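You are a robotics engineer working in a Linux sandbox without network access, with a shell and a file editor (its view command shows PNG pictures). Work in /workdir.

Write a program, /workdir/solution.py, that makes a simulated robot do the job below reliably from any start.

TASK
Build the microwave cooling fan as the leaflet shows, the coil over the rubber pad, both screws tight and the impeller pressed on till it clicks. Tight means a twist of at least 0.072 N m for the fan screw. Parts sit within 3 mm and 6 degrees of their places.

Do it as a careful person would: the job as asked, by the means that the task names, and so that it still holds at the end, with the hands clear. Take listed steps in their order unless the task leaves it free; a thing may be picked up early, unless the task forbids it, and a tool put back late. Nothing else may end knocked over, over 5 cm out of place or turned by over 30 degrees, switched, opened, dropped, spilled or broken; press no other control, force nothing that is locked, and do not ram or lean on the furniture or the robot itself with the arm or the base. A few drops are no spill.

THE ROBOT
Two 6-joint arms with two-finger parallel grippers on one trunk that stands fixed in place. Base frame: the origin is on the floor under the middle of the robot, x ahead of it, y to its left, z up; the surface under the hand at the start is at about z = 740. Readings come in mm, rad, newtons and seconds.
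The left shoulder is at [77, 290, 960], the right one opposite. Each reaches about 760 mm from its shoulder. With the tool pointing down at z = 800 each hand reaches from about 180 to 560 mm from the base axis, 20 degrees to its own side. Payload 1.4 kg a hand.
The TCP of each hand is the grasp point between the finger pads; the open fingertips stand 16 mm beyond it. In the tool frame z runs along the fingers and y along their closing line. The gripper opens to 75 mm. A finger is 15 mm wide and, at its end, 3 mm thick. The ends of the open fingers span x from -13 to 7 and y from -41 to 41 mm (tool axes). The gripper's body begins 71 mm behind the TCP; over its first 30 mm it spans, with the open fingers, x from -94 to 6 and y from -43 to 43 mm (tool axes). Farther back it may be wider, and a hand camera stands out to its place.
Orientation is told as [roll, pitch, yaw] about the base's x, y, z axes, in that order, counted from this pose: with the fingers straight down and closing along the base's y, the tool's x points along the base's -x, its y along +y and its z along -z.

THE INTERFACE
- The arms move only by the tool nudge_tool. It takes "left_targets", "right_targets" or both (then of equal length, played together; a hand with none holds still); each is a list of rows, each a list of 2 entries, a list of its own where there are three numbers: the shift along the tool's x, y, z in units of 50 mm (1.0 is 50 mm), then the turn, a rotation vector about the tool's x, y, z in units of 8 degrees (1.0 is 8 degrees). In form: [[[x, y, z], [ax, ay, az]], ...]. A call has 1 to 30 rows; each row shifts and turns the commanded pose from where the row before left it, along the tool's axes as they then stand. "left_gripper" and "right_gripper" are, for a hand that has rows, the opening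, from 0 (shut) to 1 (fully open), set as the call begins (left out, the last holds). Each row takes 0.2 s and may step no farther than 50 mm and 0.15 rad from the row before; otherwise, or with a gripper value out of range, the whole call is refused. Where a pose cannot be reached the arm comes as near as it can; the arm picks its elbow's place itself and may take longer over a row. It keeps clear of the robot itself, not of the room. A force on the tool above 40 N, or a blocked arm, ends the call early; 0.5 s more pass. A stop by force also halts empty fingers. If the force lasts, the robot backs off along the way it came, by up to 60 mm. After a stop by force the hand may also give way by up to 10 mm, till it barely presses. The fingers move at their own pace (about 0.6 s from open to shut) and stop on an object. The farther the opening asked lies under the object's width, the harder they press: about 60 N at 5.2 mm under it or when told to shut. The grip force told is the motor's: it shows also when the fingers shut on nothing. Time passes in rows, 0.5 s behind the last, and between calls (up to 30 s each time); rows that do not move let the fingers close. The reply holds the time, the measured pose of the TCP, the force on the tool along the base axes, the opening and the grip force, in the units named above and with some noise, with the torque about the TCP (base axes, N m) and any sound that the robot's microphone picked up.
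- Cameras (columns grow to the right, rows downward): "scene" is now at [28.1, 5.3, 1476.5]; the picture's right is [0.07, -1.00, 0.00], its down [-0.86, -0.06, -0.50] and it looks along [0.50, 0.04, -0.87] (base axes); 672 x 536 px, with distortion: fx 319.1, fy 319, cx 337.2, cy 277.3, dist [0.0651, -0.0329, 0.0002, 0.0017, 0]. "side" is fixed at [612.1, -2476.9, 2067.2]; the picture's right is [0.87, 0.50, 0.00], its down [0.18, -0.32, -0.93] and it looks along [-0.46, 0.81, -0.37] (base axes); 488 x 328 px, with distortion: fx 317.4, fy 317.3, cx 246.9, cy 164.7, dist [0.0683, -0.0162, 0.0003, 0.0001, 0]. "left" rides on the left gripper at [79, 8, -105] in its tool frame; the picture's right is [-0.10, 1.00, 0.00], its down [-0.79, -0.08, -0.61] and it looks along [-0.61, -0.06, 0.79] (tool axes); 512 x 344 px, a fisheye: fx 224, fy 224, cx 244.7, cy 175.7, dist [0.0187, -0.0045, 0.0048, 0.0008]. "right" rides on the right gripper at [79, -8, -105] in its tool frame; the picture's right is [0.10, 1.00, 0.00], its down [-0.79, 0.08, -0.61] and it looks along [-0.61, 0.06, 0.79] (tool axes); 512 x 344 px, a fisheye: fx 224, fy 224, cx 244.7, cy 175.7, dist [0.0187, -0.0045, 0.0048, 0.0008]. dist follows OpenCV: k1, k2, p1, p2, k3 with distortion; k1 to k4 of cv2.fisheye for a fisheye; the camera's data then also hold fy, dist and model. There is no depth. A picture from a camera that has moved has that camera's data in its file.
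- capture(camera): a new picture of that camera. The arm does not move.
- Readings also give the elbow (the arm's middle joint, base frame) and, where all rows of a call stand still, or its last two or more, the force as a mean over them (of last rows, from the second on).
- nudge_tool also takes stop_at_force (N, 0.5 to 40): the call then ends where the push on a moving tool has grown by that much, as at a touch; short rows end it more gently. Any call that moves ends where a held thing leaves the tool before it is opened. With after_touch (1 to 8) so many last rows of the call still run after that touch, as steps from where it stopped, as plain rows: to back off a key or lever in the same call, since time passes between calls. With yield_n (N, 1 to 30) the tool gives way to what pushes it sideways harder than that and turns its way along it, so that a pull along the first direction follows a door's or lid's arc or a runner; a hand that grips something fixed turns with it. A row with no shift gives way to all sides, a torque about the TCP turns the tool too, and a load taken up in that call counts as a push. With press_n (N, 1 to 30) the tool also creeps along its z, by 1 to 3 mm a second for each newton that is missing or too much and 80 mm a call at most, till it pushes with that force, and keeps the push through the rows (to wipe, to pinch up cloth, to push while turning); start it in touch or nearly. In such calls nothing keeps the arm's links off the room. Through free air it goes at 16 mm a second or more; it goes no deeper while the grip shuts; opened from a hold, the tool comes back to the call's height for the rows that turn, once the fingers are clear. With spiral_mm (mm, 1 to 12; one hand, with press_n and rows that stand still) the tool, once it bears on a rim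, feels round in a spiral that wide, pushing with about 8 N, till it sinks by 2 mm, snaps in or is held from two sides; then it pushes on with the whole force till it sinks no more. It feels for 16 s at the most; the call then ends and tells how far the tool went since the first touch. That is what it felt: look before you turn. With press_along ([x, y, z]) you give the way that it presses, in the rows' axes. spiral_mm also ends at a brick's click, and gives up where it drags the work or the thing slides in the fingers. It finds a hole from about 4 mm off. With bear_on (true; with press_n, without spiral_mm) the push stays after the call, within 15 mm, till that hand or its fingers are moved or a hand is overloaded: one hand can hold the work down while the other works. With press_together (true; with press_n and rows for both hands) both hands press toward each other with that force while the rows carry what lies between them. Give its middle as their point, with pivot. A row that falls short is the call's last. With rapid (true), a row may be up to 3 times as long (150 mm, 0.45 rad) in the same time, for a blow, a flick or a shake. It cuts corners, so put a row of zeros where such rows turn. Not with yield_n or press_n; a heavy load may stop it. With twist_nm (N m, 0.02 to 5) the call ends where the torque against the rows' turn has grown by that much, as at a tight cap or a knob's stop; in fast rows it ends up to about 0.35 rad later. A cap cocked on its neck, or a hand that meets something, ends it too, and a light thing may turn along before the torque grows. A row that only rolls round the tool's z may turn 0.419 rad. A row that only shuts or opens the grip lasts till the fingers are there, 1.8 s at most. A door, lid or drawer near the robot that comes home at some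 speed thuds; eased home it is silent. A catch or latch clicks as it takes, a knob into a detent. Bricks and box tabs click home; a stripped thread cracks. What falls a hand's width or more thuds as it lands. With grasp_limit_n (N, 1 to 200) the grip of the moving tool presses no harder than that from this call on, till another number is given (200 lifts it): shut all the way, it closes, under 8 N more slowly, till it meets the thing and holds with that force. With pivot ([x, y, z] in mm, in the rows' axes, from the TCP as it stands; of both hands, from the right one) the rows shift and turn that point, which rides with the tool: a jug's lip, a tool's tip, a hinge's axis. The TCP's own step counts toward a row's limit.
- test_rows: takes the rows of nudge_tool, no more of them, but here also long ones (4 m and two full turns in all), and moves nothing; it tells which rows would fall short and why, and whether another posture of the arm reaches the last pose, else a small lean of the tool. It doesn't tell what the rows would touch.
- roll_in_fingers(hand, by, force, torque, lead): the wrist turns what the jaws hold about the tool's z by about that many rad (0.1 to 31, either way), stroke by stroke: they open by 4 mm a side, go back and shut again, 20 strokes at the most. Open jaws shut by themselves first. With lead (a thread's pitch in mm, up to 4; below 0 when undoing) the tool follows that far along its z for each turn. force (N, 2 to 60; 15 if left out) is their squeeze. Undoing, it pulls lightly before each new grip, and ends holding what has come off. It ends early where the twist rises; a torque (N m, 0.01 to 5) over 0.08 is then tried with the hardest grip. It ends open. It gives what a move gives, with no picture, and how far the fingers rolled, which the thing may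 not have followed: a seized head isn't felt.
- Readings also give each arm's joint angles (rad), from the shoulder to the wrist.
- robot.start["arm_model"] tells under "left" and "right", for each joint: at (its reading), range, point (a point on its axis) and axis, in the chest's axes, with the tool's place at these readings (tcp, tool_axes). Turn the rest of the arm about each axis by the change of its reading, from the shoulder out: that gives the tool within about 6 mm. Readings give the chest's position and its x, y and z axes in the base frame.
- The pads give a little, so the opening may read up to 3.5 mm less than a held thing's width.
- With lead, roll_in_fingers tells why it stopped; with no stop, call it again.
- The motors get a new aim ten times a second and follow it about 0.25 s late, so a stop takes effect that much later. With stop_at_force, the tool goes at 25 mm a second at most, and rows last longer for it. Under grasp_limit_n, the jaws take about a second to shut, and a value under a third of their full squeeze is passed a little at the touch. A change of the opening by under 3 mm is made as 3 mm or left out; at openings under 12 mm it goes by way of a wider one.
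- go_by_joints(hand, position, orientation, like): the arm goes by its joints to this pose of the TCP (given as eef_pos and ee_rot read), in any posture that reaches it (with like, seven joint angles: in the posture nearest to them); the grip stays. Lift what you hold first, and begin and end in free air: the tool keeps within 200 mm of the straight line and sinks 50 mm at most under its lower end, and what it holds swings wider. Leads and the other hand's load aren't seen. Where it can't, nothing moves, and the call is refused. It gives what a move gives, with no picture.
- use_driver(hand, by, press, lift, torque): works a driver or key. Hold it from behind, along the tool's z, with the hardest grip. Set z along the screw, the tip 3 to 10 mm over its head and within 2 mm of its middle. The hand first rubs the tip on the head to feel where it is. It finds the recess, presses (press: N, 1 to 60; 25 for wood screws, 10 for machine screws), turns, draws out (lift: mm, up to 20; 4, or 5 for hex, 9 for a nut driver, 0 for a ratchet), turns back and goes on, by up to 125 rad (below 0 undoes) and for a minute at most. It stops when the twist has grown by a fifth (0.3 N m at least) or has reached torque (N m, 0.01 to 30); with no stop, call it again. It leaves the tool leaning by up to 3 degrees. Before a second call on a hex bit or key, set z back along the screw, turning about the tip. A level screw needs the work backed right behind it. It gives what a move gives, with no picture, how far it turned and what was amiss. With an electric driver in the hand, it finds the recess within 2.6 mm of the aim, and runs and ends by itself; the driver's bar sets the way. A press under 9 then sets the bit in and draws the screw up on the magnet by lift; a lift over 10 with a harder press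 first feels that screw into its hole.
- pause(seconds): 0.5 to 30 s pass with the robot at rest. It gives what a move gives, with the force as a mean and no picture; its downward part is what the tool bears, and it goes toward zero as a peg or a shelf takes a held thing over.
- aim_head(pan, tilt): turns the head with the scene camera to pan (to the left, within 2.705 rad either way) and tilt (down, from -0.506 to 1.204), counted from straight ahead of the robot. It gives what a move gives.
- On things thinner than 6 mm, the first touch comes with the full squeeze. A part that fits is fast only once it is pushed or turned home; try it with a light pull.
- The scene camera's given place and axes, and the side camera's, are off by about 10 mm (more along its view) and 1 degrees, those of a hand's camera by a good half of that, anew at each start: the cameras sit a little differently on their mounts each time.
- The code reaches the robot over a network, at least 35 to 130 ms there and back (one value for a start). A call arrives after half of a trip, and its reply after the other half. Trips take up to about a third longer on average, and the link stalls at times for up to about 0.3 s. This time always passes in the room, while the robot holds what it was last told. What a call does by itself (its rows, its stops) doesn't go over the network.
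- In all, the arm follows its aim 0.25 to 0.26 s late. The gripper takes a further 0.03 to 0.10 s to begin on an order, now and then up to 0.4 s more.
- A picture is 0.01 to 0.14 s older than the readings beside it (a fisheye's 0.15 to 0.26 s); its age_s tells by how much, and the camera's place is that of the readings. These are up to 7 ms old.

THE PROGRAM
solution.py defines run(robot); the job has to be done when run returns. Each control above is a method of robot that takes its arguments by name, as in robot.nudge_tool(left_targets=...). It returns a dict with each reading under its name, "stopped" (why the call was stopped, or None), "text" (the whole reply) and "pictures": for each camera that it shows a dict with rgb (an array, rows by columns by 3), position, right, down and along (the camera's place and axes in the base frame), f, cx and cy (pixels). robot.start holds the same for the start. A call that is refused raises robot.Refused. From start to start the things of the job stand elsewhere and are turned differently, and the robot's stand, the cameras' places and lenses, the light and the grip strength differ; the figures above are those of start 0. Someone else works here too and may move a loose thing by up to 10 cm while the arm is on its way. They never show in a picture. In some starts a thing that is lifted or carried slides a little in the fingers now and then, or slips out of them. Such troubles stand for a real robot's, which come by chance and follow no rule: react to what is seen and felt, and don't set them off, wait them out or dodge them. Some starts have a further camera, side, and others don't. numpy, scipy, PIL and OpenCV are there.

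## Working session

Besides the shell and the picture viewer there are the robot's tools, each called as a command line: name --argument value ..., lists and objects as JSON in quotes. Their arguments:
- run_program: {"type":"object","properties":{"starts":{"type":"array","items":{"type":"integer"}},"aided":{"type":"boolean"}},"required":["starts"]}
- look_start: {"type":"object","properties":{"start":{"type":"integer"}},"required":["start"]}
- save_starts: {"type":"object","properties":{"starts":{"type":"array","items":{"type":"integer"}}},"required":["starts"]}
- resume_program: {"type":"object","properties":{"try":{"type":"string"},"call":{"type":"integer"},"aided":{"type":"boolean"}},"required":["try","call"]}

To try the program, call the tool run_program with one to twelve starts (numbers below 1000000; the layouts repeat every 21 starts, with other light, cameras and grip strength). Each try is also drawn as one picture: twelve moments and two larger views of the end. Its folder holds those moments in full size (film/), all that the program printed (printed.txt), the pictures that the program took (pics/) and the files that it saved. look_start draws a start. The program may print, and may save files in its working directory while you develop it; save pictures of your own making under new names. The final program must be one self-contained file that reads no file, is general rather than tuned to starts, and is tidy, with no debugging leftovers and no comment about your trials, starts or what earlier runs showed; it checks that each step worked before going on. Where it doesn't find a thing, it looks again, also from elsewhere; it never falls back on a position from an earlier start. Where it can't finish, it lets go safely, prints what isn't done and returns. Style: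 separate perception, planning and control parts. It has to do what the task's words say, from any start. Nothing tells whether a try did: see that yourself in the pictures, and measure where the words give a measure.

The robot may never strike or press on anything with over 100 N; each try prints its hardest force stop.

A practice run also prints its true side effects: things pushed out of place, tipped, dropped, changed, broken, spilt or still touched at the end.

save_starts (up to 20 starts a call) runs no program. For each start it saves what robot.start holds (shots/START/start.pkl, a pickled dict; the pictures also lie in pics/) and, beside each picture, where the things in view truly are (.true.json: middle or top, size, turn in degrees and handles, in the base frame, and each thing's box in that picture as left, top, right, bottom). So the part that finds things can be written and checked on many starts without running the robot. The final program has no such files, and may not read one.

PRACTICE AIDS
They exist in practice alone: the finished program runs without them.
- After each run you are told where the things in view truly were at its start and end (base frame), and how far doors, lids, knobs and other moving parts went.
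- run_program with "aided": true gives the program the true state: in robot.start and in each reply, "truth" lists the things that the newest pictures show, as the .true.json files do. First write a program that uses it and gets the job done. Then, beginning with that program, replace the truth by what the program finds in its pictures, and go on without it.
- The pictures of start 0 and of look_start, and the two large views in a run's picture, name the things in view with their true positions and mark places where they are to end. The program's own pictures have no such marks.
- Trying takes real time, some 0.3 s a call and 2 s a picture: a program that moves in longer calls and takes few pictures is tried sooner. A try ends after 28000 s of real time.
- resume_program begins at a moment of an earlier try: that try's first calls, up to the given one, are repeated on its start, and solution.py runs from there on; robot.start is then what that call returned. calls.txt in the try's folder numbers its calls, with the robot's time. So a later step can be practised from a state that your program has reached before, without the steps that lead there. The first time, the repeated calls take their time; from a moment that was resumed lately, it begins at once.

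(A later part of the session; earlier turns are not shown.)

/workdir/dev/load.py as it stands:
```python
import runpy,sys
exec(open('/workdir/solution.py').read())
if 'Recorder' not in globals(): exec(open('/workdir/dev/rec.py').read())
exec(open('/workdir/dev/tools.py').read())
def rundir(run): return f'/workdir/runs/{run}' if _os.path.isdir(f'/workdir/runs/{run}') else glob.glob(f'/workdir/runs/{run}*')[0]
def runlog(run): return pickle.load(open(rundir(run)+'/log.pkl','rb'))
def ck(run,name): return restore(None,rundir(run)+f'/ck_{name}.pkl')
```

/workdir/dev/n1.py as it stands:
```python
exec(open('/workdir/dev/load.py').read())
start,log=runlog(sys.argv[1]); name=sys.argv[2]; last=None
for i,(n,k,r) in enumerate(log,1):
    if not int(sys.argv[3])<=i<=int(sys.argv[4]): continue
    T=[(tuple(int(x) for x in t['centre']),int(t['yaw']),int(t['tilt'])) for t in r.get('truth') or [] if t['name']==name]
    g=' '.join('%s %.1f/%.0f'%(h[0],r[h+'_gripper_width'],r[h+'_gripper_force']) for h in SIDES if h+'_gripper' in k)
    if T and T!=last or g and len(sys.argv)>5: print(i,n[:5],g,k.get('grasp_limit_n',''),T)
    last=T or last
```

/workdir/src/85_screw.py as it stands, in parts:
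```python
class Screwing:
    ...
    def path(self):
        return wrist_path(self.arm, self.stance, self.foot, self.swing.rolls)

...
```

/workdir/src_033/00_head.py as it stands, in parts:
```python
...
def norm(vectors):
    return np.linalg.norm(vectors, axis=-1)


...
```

run_program --starts '[378,379,380,381,382,383]'

```text
start 378: the program ran to its end; ended at 1392 s after 817 calls; force stops 0; side effects: none; picture: runs/033_start378/film.png
truly, at the start (base frame, mm): fan base middle [529.0, -91.0, 776.0], turned 88.0 degrees; rubber grommet middle [321.0, -45.0, 745.0], turned 178.0 degrees; brass spacer middle [433.0, -152.0, 745.0], turned -34.0 degrees; brass spacer middle [373.0, 146.0, 745.0], turned -84.0 degrees; rubber grommet middle [701.0, 143.0, 745.0], turned 179.0 degrees; brass spacer middle [384.0, -315.0, 745.0], turned 168.0 degrees; brass spacer middle [383.0, 16.0, 745.0], turned 168.0 degrees; flat bearing bridge middle [427.0, -80.0, 744.0], turned 115.0 degrees; fan rotor middle [355.0, -276.0, 781.0], turned -178.0 degrees; fan stator middle [508.0, 253.0, 754.0], turned 85.0 degrees; blue bearing bridge middle [346.0, -117.0, 746.0], turned 45.0 degrees; fan impeller middle [564.0, -348.0, 753.0], turned -85.0 degrees; stator rest middle [496.0, 160.0, 745.0], turned -90.0 degrees; fan screw block middle [442.0, -350.0, 748.0], turned -90.0 degrees; green screwdriver middle [525.0, -462.0, 755.0], turned -18.0 degrees; rotor block middle [552.0, 40.0, 749.0], turned -90.0 degrees
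truly, at the end (base frame, mm): fan base middle [474.0, -94.0, 776.0], turned 82.0 degrees; rubber grommet middle [473.0, -117.0, 757.0], turned 146.0 degrees; brass spacer middle [474.0, -117.0, 775.0], turned -52.0 degrees; brass spacer middle [479.0, -72.0, 803.0], turned -52.0 degrees; rubber grommet middle [479.0, -72.0, 757.0], turned 87.0 degrees; brass spacer middle [480.0, -72.0, 775.0], turned -165.0 degrees; brass spacer middle [473.0, -117.0, 803.0], turned 155.0 degrees; flat bearing bridge middle [476.0, -95.0, 766.0], turned 82.0 degrees; fan rotor middle [476.0, -95.0, 799.0], turned 21.0 degrees; fan stator middle [462.0, -93.0, 789.0], turned 83.0 degrees; blue bearing bridge middle [477.0, -94.0, 814.0], turned 82.0 degrees; thrust collar middle [476.0, -94.0, 825.0], turned -82.0 degrees; fan impeller middle [477.0, -93.0, 844.0], turned 22.0 degrees; fan screw middle [473.0, -117.0, 811.0], turned -87.0 degrees; fan screw middle [479.0, -72.0, 811.0], turned 79.0 degrees; fan screw block middle [442.0, -350.0, 748.0], turned -90.0 degrees
A screw is tight: under a fresh grip it bears 0.141 N m.
A screw is tight: under a fresh grip it bears 0.115 N m.
The fan is built.

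start 379: the program ran to its end; ended at 1203 s after 692 calls; force stops 0; side effects: none; picture: runs/033_start379/film.png
truly, at the start (base frame, mm): fan base middle [462.0, -37.0, 776.0], turned -91.0 degrees; rubber grommet middle [271.0, -81.0, 745.0], turned -16.0 degrees; brass spacer middle [360.0, -179.0, 745.0], turned -62.0 degrees; brass spacer middle [370.0, 218.0, 745.0], turned 91.0 degrees; rubber grommet middle [249.0, -10.0, 745.0], turned -174.0 degrees; brass spacer middle [370.0, 108.0, 745.0], turned 52.0 degrees; brass spacer middle [272.0, 249.0, 745.0], turned 45.0 degrees; flat bearing bridge middle [350.0, 290.0, 744.0], turned -164.0 degrees; fan rotor middle [305.0, 163.0, 781.0], turned 53.0 degrees; fan stator middle [338.0, -3.0, 754.0], turned 166.0 degrees; blue bearing bridge middle [231.0, 125.0, 746.0], turned -88.0 degrees; thrust collar middle [333.0, -88.0, 745.0], turned -10.0 degrees; fan impeller middle [523.0, -188.0, 753.0], turned 81.0 degrees; fan screw middle [369.0, -134.0, 744.0], turned -176.0 degrees; green screwdriver middle [493.0, -377.0, 755.0], turned 31.0 degrees; fan screw block middle [392.0, -250.0, 748.0], turned -90.0 degrees
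truly, at the end (base frame, mm): fan base middle [462.0, -37.0, 776.0], turned -91.0 degrees; rubber grommet middle [460.0, -15.0, 757.0], turned 31.0 degrees; brass spacer middle [459.0, -15.0, 775.0], turned -4.0 degrees; brass spacer middle [460.0, -14.0, 803.0], turned -120.0 degrees; rubber grommet middle [459.0, -60.0, 757.0], turned 39.0 degrees; brass spacer middle [459.0, -60.0, 775.0], turned 126.0 degrees; brass spacer middle [459.0, -59.0, 803.0], turned 76.0 degrees; flat bearing bridge middle [459.0, -38.0, 766.0], turned 89.0 degrees; fan rotor middle [459.0, -38.0, 799.0], turned 85.0 degrees; fan stator middle [473.0, -38.0, 789.0], turned -91.0 degrees; blue bearing bridge middle [459.0, -38.0, 814.0], turned -91.0 degrees; thrust collar middle [459.0, -38.0, 825.0], turned -159.0 degrees; fan impeller middle [460.0, -39.0, 844.0], turned -101.0 degrees; fan screw middle [460.0, -15.0, 811.0], turned 83.0 degrees; fan screw middle [459.0, -60.0, 811.0], turned -46.0 degrees; green screwdriver middle [493.0, -377.0, 755.0], turned 31.0 degrees
Trouble: the screw is not where it was.
A screw is tight: under a fresh grip it bears 0.123 N m.
A screw is tight: under a fresh grip it bears 0.148 N m.
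The fan is built.

start 380: the program ran to its end; ended at 2325 s after 1130 calls; force stops 0; side effects: none; picture: runs/033_start380/film.png
truly, at the start (base frame, mm): fan base middle [528.0, -120.0, 776.0], turned 75.0 degrees; rubber grommet middle [412.0, -14.0, 745.0], turned -179.0 degrees; brass spacer middle [381.0, -130.0, 745.0], turned 8.0 degrees; brass spacer middle [479.0, 84.0, 745.0], turned -156.0 degrees; rubber grommet middle [608.0, 36.0, 745.0], turned 70.0 degrees; brass spacer middle [424.0, -120.0, 745.0], turned 161.0 degrees; flat bearing bridge middle [352.0, 19.0, 744.0], turned -178.0 degrees; fan rotor middle [466.0, 155.0, 781.0], turned 77.0 degrees; fan stator middle [381.0, 238.0, 754.0], turned -5.0 degrees; blue bearing bridge middle [641.0, -70.0, 746.0], turned -64.0 degrees; thrust collar middle [349.0, -39.0, 745.0], turned 50.0 degrees; fan impeller middle [597.0, -295.0, 753.0], turned -63.0 degrees; fan screw block middle [492.0, -300.0, 748.0], turned -90.0 degrees; stator rest middle [546.0, 210.0, 745.0], turned -90.0 degrees; green screwdriver middle [491.0, -437.0, 755.0], turned -22.0 degrees; rotor block middle [602.0, 90.0, 749.0], turned -90.0 degrees
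truly, at the end (base frame, mm): fan base middle [528.0, -120.0, 776.0], turned 75.0 degrees; rubber grommet middle [525.0, -142.0, 757.0], turned 157.0 degrees; brass spacer middle [525.0, -143.0, 803.0], turned -108.0 degrees; rubber grommet middle [537.0, -99.0, 757.0], turned -59.0 degrees; brass spacer middle [525.0, -142.0, 775.0], turned 146.0 degrees; brass spacer middle [537.0, -99.0, 803.0], turned -180.0 degrees; flat bearing bridge middle [531.0, -120.0, 766.0], turned -105.0 degrees; fan rotor middle [531.0, -120.0, 798.0], turned 120.0 degrees; fan stator middle [517.0, -117.0, 789.0], turned 76.0 degrees; blue bearing bridge middle [531.0, -121.0, 814.0], turned 75.0 degrees; thrust collar middle [349.0, -39.0, 745.0], turned 50.0 degrees; fan impeller middle [597.0, -295.0, 753.0], turned -63.0 degrees; fan screw middle [359.0, 17.0, 749.0], turned -124.0 degrees; fan screw middle [525.0, -143.0, 815.0], turned 1.0 degrees; green screwdriver middle [491.0, -437.0, 755.0], turned -22.0 degrees; fan screw block middle [492.0, -300.0, 748.0], turned -90.0 degrees
Trouble: the screw does not go onto the blue bridge.
Trouble: the screw is not where it was.
Trouble: the screw is not where it was.
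Trouble: the screw is not where it was.
Trouble: the screw is not where it was.
Trouble: the screw does not go onto the blue bridge.
Trouble: the screw is not where it was.
Trouble: the screw is not where it was.
Trouble: the screw is not where it was.
Trouble: the screw is not where it was.
Trouble: the screw is not where it was.
Trouble: the screw is not where it was.
Given up, as the screw is not where it was. Not done: fit the screw; tighten a screw; tighten a screw; fit the collar; fit the impeller.

start 381: the program ran to its end; ended at 955 s after 455 calls; force stops 0; side effects: none; picture: runs/033_start381/film.png
truly, at the start (base frame, mm): fan base middle [467.0, 5.0, 776.0], turned -104.0 degrees; rubber grommet middle [524.0, -150.0, 745.0], turned 86.0 degrees; rubber grommet middle [421.0, 165.0, 745.0], turned 102.0 degrees; brass spacer middle [309.0, -1.0, 745.0], turned -4.0 degrees; brass spacer middle [490.0, -131.0, 745.0], turned -111.0 degrees; flat bearing bridge middle [386.0, 345.0, 744.0], turned -15.0 degrees; fan rotor middle [618.0, 49.0, 781.0], turned 17.0 degrees; fan stator middle [469.0, 292.0, 758.0], turned -36.0 degrees; blue bearing bridge middle [403.0, -116.0, 746.0], turned -20.0 degrees; fan impeller middle [539.0, -234.0, 753.0], turned -12.0 degrees; fan screw middle [326.0, -118.0, 744.0], turned 144.0 degrees; green screwdriver middle [424.0, -402.0, 755.0], turned 25.0 degrees; stator rest middle [486.0, 249.0, 745.0], turned -89.0 degrees; rotor block middle [552.0, 140.0, 749.0], turned -90.0 degrees; fan screw block middle [442.0, -250.0, 748.0], turned -90.0 degrees
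truly, at the end (base frame, mm): fan base middle [467.0, 5.0, 776.0], turned -104.0 degrees; rubber grommet middle [459.0, -17.0, 757.0], turned 112.0 degrees; brass spacer middle [573.0, 8.0, 745.0], turned -78.0 degrees; brass spacer middle [621.0, 145.0, 745.0], turned -161.0 degrees; rubber grommet middle [471.0, 27.0, 757.0], turned 93.0 degrees; brass spacer middle [309.0, -1.0, 745.0], turned -4.0 degrees; brass spacer middle [490.0, -131.0, 745.0], turned -111.0 degrees; flat bearing bridge middle [386.0, 345.0, 744.0], turned -15.0 degrees; fan rotor middle [618.0, 49.0, 781.0], turned 17.0 degrees; fan stator middle [469.0, 292.0, 758.0], turned -36.0 degrees; blue bearing bridge middle [403.0, -116.0, 746.0], turned -20.0 degrees; thrust collar middle [619.0, -40.0, 745.0], turned -169.0 degrees; fan impeller middle [539.0, -234.0, 753.0], turned -12.0 degrees; fan screw middle [326.0, -118.0, 744.0], turned 144.0 degrees; fan screw middle [555.0, -100.0, 749.0], turned 165.0 degrees; green screwdriver middle [424.0, -402.0, 755.0], turned 25.0 degrees
Trouble: the right hand has lost its hold.
Trouble: no grommet lies within reach.
Trouble: no grommet lies within reach.
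Trouble: no grommet lies within reach.
Trouble: no grommet lies within reach.
Trouble: no grommet lies within reach.
Trouble: no grommet lies within reach.
Trouble: no grommet lies within reach.
Trouble: no grommet lies within reach.
Trouble: no grommet lies within reach.
Trouble: no grommet lies within reach.
Trouble: no grommet lies within reach.
Given up, as no grommet lies within reach. Not done: fit the grommet; fit the flat bridge; fit the spacer; fit the spacer; fit the rotor; fit the stator; fit the spacer; fit the spacer; fit the blue bridge; fit the screw; fit the screw; tighten a screw; tighten a screw; fit the collar; fit the impeller.

start 382: the program ran to its end; ended at 1349 s after 773 calls; force stops 0; side effects: none; picture: runs/033_start382/film.png
truly, at the start (base frame, mm): fan base middle [453.0, -78.0, 776.0], turned -136.0 degrees; rubber grommet middle [528.0, 200.0, 745.0], turned -42.0 degrees; brass spacer middle [560.0, 27.0, 745.0], turned 66.0 degrees; brass spacer middle [293.0, -72.0, 745.0], turned 43.0 degrees; rubber grommet middle [518.0, 126.0, 745.0], turned -144.0 degrees; brass spacer middle [569.0, -81.0, 745.0], turned -110.0 degrees; brass spacer middle [541.0, -1.0, 745.0], turned -63.0 degrees; flat bearing bridge middle [437.0, 172.0, 744.0], turned 40.0 degrees; fan rotor middle [373.0, 31.0, 781.0], turned 97.0 degrees; fan stator middle [608.0, 232.0, 754.0], turned -71.0 degrees; blue bearing bridge middle [267.0, -149.0, 746.0], turned -120.0 degrees; thrust collar middle [526.0, 59.0, 745.0], turned 84.0 degrees; fan impeller middle [391.0, -223.0, 753.0], turned -29.0 degrees; fan screw middle [318.0, 70.0, 744.0], turned -2.0 degrees; fan screw block middle [277.0, -206.0, 748.0], turned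 -135.0 degrees; green screwdriver middle [269.0, -360.0, 755.0], turned -19.0 degrees
truly, at the end (base frame, mm): fan base middle [452.0, -77.0, 776.0], turned -135.0 degrees; rubber grommet middle [466.0, -59.0, 757.0], turned -103.0 degrees; brass spacer middle [435.0, -90.0, 803.0], turned 146.0 degrees; rubber grommet middle [435.0, -90.0, 757.0], turned -139.0 degrees; brass spacer middle [434.0, -91.0, 775.0], turned 135.0 degrees; brass spacer middle [467.0, -59.0, 803.0], turned -18.0 degrees; flat bearing bridge middle [450.0, -75.0, 766.0], turned 45.0 degrees; fan rotor middle [450.0, -75.0, 799.0], turned 80.0 degrees; fan stator middle [460.0, -85.0, 789.0], turned -135.0 degrees; blue bearing bridge middle [450.0, -74.0, 814.0], turned -135.0 degrees; thrust collar middle [450.0, -74.0, 825.0], turned 162.0 degrees; fan impeller middle [448.0, -75.0, 844.0], turned 160.0 degrees; fan screw middle [467.0, -59.0, 811.0], turned -41.0 degrees; fan screw middle [435.0, -91.0, 811.0], turned -74.0 degrees; green screwdriver middle [269.0, -360.0, 755.0], turned -19.0 degrees; fan screw block middle [277.0, -206.0, 748.0], turned -135.0 degrees
Trouble: the left hand has lost its hold.
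A screw is tight: under a fresh grip it bears 0.140 N m.
A screw is tight: under a fresh grip it bears 0.183 N m.
The fan is built.

start 383: the program ran to its end; ended at 1407 s after 798 calls; force stops 0; side effects: none; picture: runs/033_start383/film.png
truly, at the start (base frame, mm): fan base middle [362.0, -56.0, 776.0], turned 51.0 degrees; rubber grommet middle [605.0, 45.0, 745.0], turned -8.0 degrees; brass spacer middle [549.0, -170.0, 745.0], turned -168.0 degrees; rubber grommet middle [518.0, -79.0, 745.0], turned -172.0 degrees; flat bearing bridge middle [594.0, 218.0, 744.0], turned 95.0 degrees; fan rotor middle [513.0, 160.0, 781.0], turned 43.0 degrees; fan stator middle [496.0, 28.0, 754.0], turned 73.0 degrees; blue bearing bridge middle [254.0, -133.0, 746.0], turned 23.0 degrees; fan impeller middle [379.0, -261.0, 753.0], turned -4.0 degrees; fan screw middle [308.0, 70.0, 744.0], turned 134.0 degrees; fan screw middle [209.0, -100.0, 743.0], turned -153.0 degrees; fan screw block middle [277.0, -206.0, 748.0], turned -135.0 degrees; green screwdriver middle [268.0, -320.0, 755.0], turned -54.0 degrees; rotor block middle [631.0, -8.0, 749.0], turned -135.0 degrees
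truly, at the end (base frame, mm): fan base middle [362.0, -56.0, 776.0], turned 51.0 degrees; brass spacer middle [350.0, -75.0, 803.0], turned -83.0 degrees; rubber grommet middle [350.0, -75.0, 757.0], turned -90.0 degrees; brass spacer middle [379.0, -40.0, 803.0], turned 141.0 degrees; brass spacer middle [350.0, -75.0, 775.0], turned 55.0 degrees; flat bearing bridge middle [364.0, -57.0, 766.0], turned 51.0 degrees; fan rotor middle [364.0, -58.0, 799.0], turned 21.0 degrees; fan stator middle [353.0, -48.0, 789.0], turned 51.0 degrees; blue bearing bridge middle [364.0, -58.0, 814.0], turned 51.0 degrees; thrust collar middle [364.0, -58.0, 825.0], turned -59.0 degrees; fan impeller middle [366.0, -59.0, 844.0], turned -91.0 degrees; fan screw middle [350.0, -75.0, 811.0], turned 61.0 degrees; fan screw middle [378.0, -40.0, 811.0], turned -88.0 degrees; green screwdriver middle [268.0, -320.0, 755.0], turned -54.0 degrees; fan screw block middle [277.0, -206.0, 748.0], turned -135.0 degrees
Trouble: the blue bridge does not go onto the base.
A screw is tight: under a fresh grip it bears 0.097 N m.
A screw is tight: under a fresh grip it bears 0.101 N m.
The fan is built.
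```

```bash
cd /workdir; ls runs/033_start380/pics | wc -l; ls runs/033_start380/pics | sed -n '1,8p'; tail -3 runs/033_start380/calls.txt | cut -c1-250; grep -n -E "grasp_limit" runs/033_start380/calls.txt | cut -c1-60,100-400 | sed -E 's/\[\[.*\]\]//' | tail -32 | cut -c1-160; python dev/n1.py 031_start360 'fan screw' 0 130 | cut -c1-120 | uniq -f3 | head; ls -la --time-style=full-iso runs/033_start38*/printed.txt runs/033_start37*/printed.txt | cut -c30-
```

```text
732
000_left.json
000_left.png
000_right.json
000_right.png
000_scene.json
000_scene.png
000_side.json
000_side.png
1128 2319.0 s nudge_tool
1129 2320.8 s nudge_tool
1130 2325.4 s nudge_tool
1 go_by   [((326, -118, 744), 144, 79)]
3 captu   [((326, -118, 744), 144, 79), ((601, -95, 744), -45, 79)]
79 nudge   [((326, -118, 744), 144, 79), ((578, -112, 750), 79, 142)]
81 nudge   [((326, -118, 744), 144, 79), ((572, -111, 749), 84, 180)]
91 nudge   [((326, -118, 744), 144, 79), ((553, -117, 743), 119, 80)]
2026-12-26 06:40:39.747342525 +0000 runs/033_start378/printed.txt
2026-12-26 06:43:25.635349522 +0000 runs/033_start379/printed.txt
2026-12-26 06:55:21.439379713 +0000 runs/033_start380/printed.txt
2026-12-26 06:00:35.807241131 +0000 runs/033_start381/printed.txt
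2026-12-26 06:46:49.215358109 +0000 runs/033_start382/printed.txt
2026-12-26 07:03:11.087399522 +0000 runs/033_start383/printed.txt
```

View /workdir/runs/033_start380/film.png

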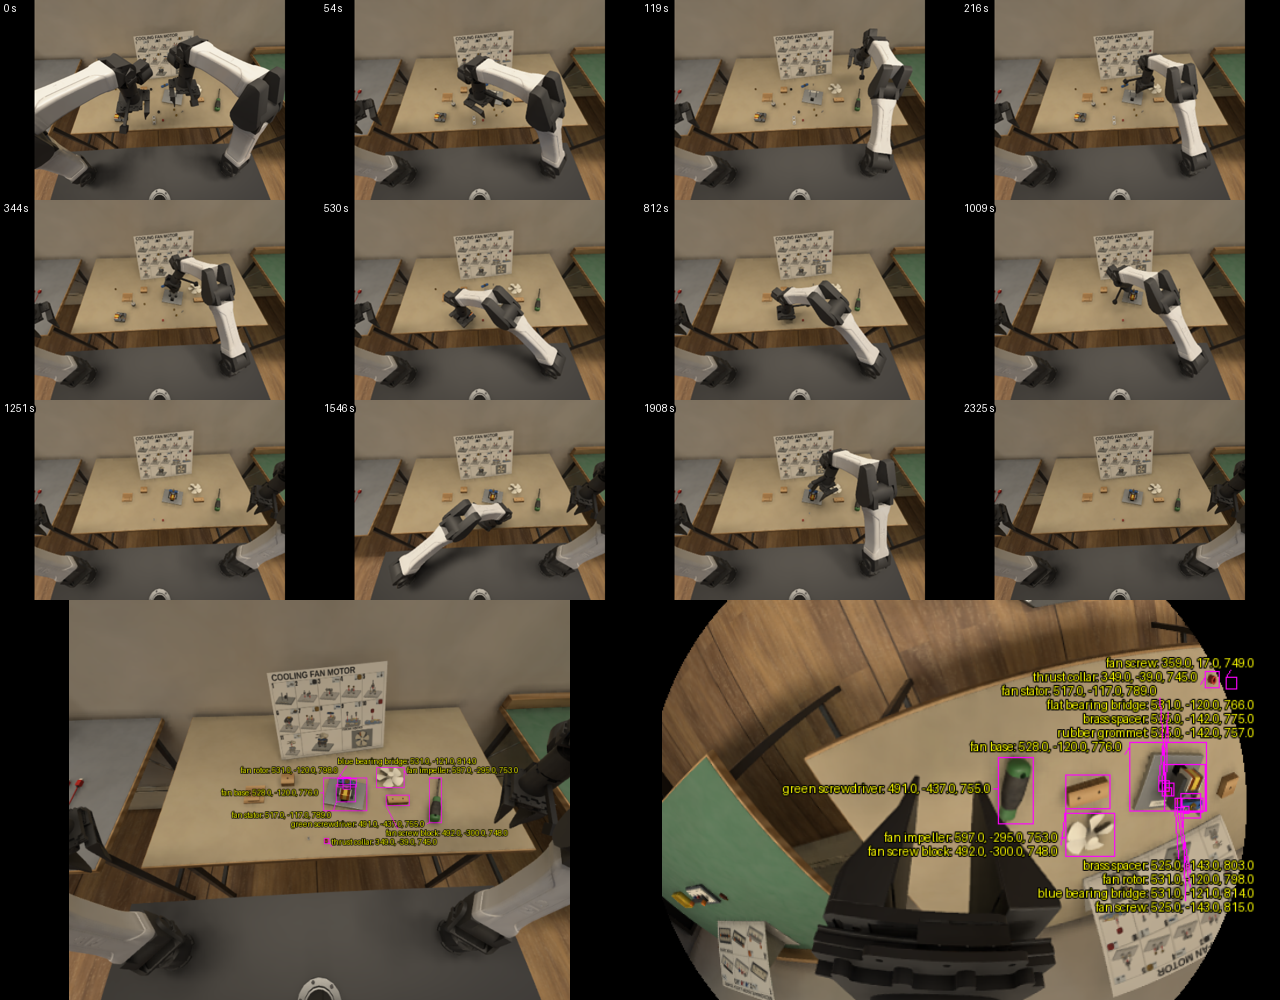

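```bash
cd /workdir; top -bn1 | head -12 | tail -6; cat > dev/n7.py <<'E'
import sys,glob,json,cv2,numpy as np,os
run,pt,a,b=sys.argv[1],np.array(eval(sys.argv[2]),float),int(sys.argv[3]),int(sys.argv[4]); far=float(sys.argv[5])
tiles=[]
for f in sorted(glob.glob(f'/workdir/runs/{run}/pics/*.json'),key=lambda f:int(os.path.basename(f).split('_')[0])):
    n=int(os.path.basename(f).split('_')[0])
    if not a<=n<=b or 'scene' in f or 'side' in f: continue
    c=json.load(open(f)); d=pt-c['position']; v=np.array([c['right'],c['down'],c['along']])@d
    if np.linalg.norm(d)>far or v[2]<0: continue
    th=np.arctan2(np.hypot(*v[:2]),v[2]); uv=np.array([c['cx'],c['cy']])+c['f']*th*v[:2]/np.hypot(*v[:2])
    im=cv2.imread(f[:-5]+'.png')
    if not(0<uv[0]<512 and 0<uv[1]<344): continue
    t=cv2.resize(cv2.getRectSubPix(im,(110,110),tuple(uv)),(220,220),interpolation=cv2.INTER_CUBIC)
    cv2.putText(t,os.path.basename(f)[:-5],(2,12),0,0.45,(0,0,255)); tiles.append(t)
print(len(tiles)); tiles=tiles[:36]; tiles+=[tiles[0]*0]*(-len(tiles)%6)
cv2.imwrite('/workdir/v/a.png',np.vstack([np.hstack(tiles[i:i+6]) for i in range(0,len(tiles),6)]))
E
ls runs/033_start380/pics | sort -n | tail -2; cat runs/033_start380/pics/$(ls runs/033_start380/pics | sort -n | grep json | tail -1) | head -c 400; rm -f v/a.png; python dev/n7.py 033_start380 '(359,17,749)' 140 2000 200
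```

```text
  PID USER      PR  NI    VIRT    RES    SHR S  %CPU  %MEM     TIME+ COMMAND
    1 root      10 -10   69020  16244   9916 S   4.9   0.4   6:03.88 process_a+
    2 root      20   0       0      0      0 S   0.0   0.0   0:00.02 kthreadd
    3 root      20   0       0      0      0 S   0.0   0.0   0:00.00 pool_work+
    4 root       0 -20       0      0      0 I   0.0   0.0   0:00.00 kworker/R+
    5 root       0 -20       0      0      0 I   0.0   0.0   0:00.00 kworker/R+
1193_left.json
1193_left.png
{"position": [334.7, -18.3, 914.4], "right": [-0.8686, 0.4953, 0.018], "down": [0.461, 0.794, 0.3964], "along": [0.182, 0.3525, -0.9179], "f": 224.0, "cx": 244.7, "cy": 175.7, "fy": 224.0, "dist": [0.0187, -0.0045, 0.0048, 0.0008], "model": "fisheye", "age_s": 0.233}81
```

View /workdir/v/a.png

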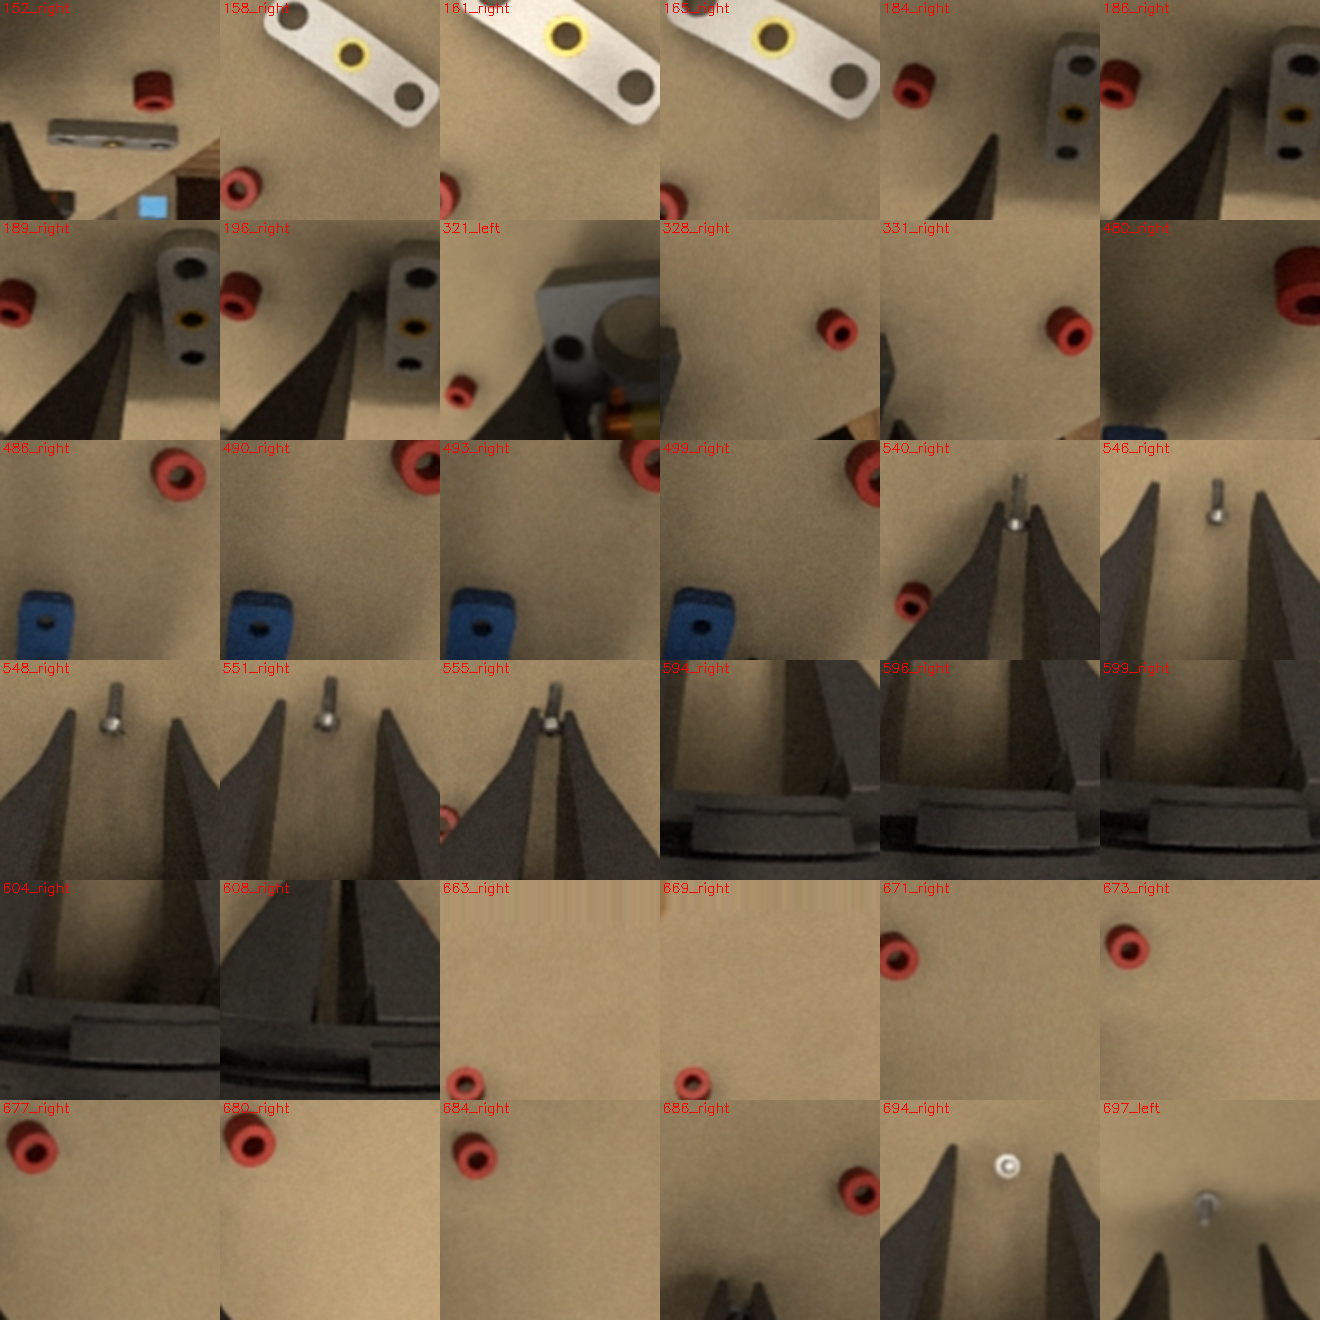

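```bash
cd /workdir; sed -n '/^def locate_steel/,$p' src/30_picture.py
```

```text
def locate_steel(sights, frames, steps, penalties=0.0, close=False):
    """Of these poses and shifts the one that gleams most, and its mean gleam. From close by, its edges count as well."""
    gleams = np.array([np.mean([gleam(sight, frame, steps) for sight in sights], 0) for frame in frames])
    edges = np.array([scan(sights[0], frame, steps) for frame in frames]) if close else 0.0
    which, step = np.unravel_index((gleams + 200 * edges - penalties).argmax(), gleams.shape)
    return moved(frames[which], steps[step]), gleams[which, step]


def locate_screw(sights, screw, reach, angles=HEADINGS, close=False):
    """The pose of a lying screw, sought this far away and turned by these angles, and its gleam.

    What gleams on beyond its ends is something longer.
    """
    steps = lattice(1.0, reach, reach, 0)
    frame = locate_steel(sights, screw.frame @ screw.swung(angles), steps, 6 * close * norm(steps / reach) ** 2, close)[0]
    frame, shine = locate_steel(sights, frame @ screw.swung(np.arange(-4, 5) * 0.045), lattice(0.25, 1, 1, 0), close=close)
    beyond = np.mean([gleam(sight, frame, np.outer((-17, 17), frame[:3, 2] * (1, 1, 0))) for sight in sights], 0)
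    return frame, shine - 3 * max(beyond.max(), 0)


def gleam_around(sights, screw):
    """The most that gleams next to a supposed screw: little if it lies by itself, more if it is a bit of something else."""
    return max(np.mean([gleam(sight, frame, 17 * unit(frame[None, :3, 2] * (1, 1, 0))) for sight in sights])
               for frame in screw.frame @ screw.swung(HEADINGS))
```

```bash
cd /workdir; cat > dev/n8.py <<'E'
import sys,glob,cv2,numpy as np,os
run=sys.argv[1]; tiles=[]
for f in sorted(glob.glob(f'/workdir/runs/{run}/pics/*.png'),key=lambda f:int(os.path.basename(f).split('_')[0])):
    n=int(os.path.basename(f).split('_')[0])
    if not any(int(r.split('-')[0])<=n<=int(r.split('-')[1]) for r in sys.argv[2:]) or 'scene' in f or 'side' in f: continue
    t=cv2.resize(cv2.getRectSubPix(cv2.imread(f),(80,80),(245,160)),(200,200),interpolation=cv2.INTER_CUBIC)
    cv2.putText(t,os.path.basename(f)[:-4],(2,12),0,0.45,(0,0,255)); tiles.append(t)
print(len(tiles)); tiles=tiles[:42]; tiles+=[tiles[0]*0]*(-len(tiles)%7)
cv2.imwrite('/workdir/v/a.png',np.vstack([np.hstack(tiles[i:i+7]) for i in range(0,len(tiles),7)]))
E
rm -f v/a.png; python dev/n8.py 033_start380 586-700
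```

```text
32
```

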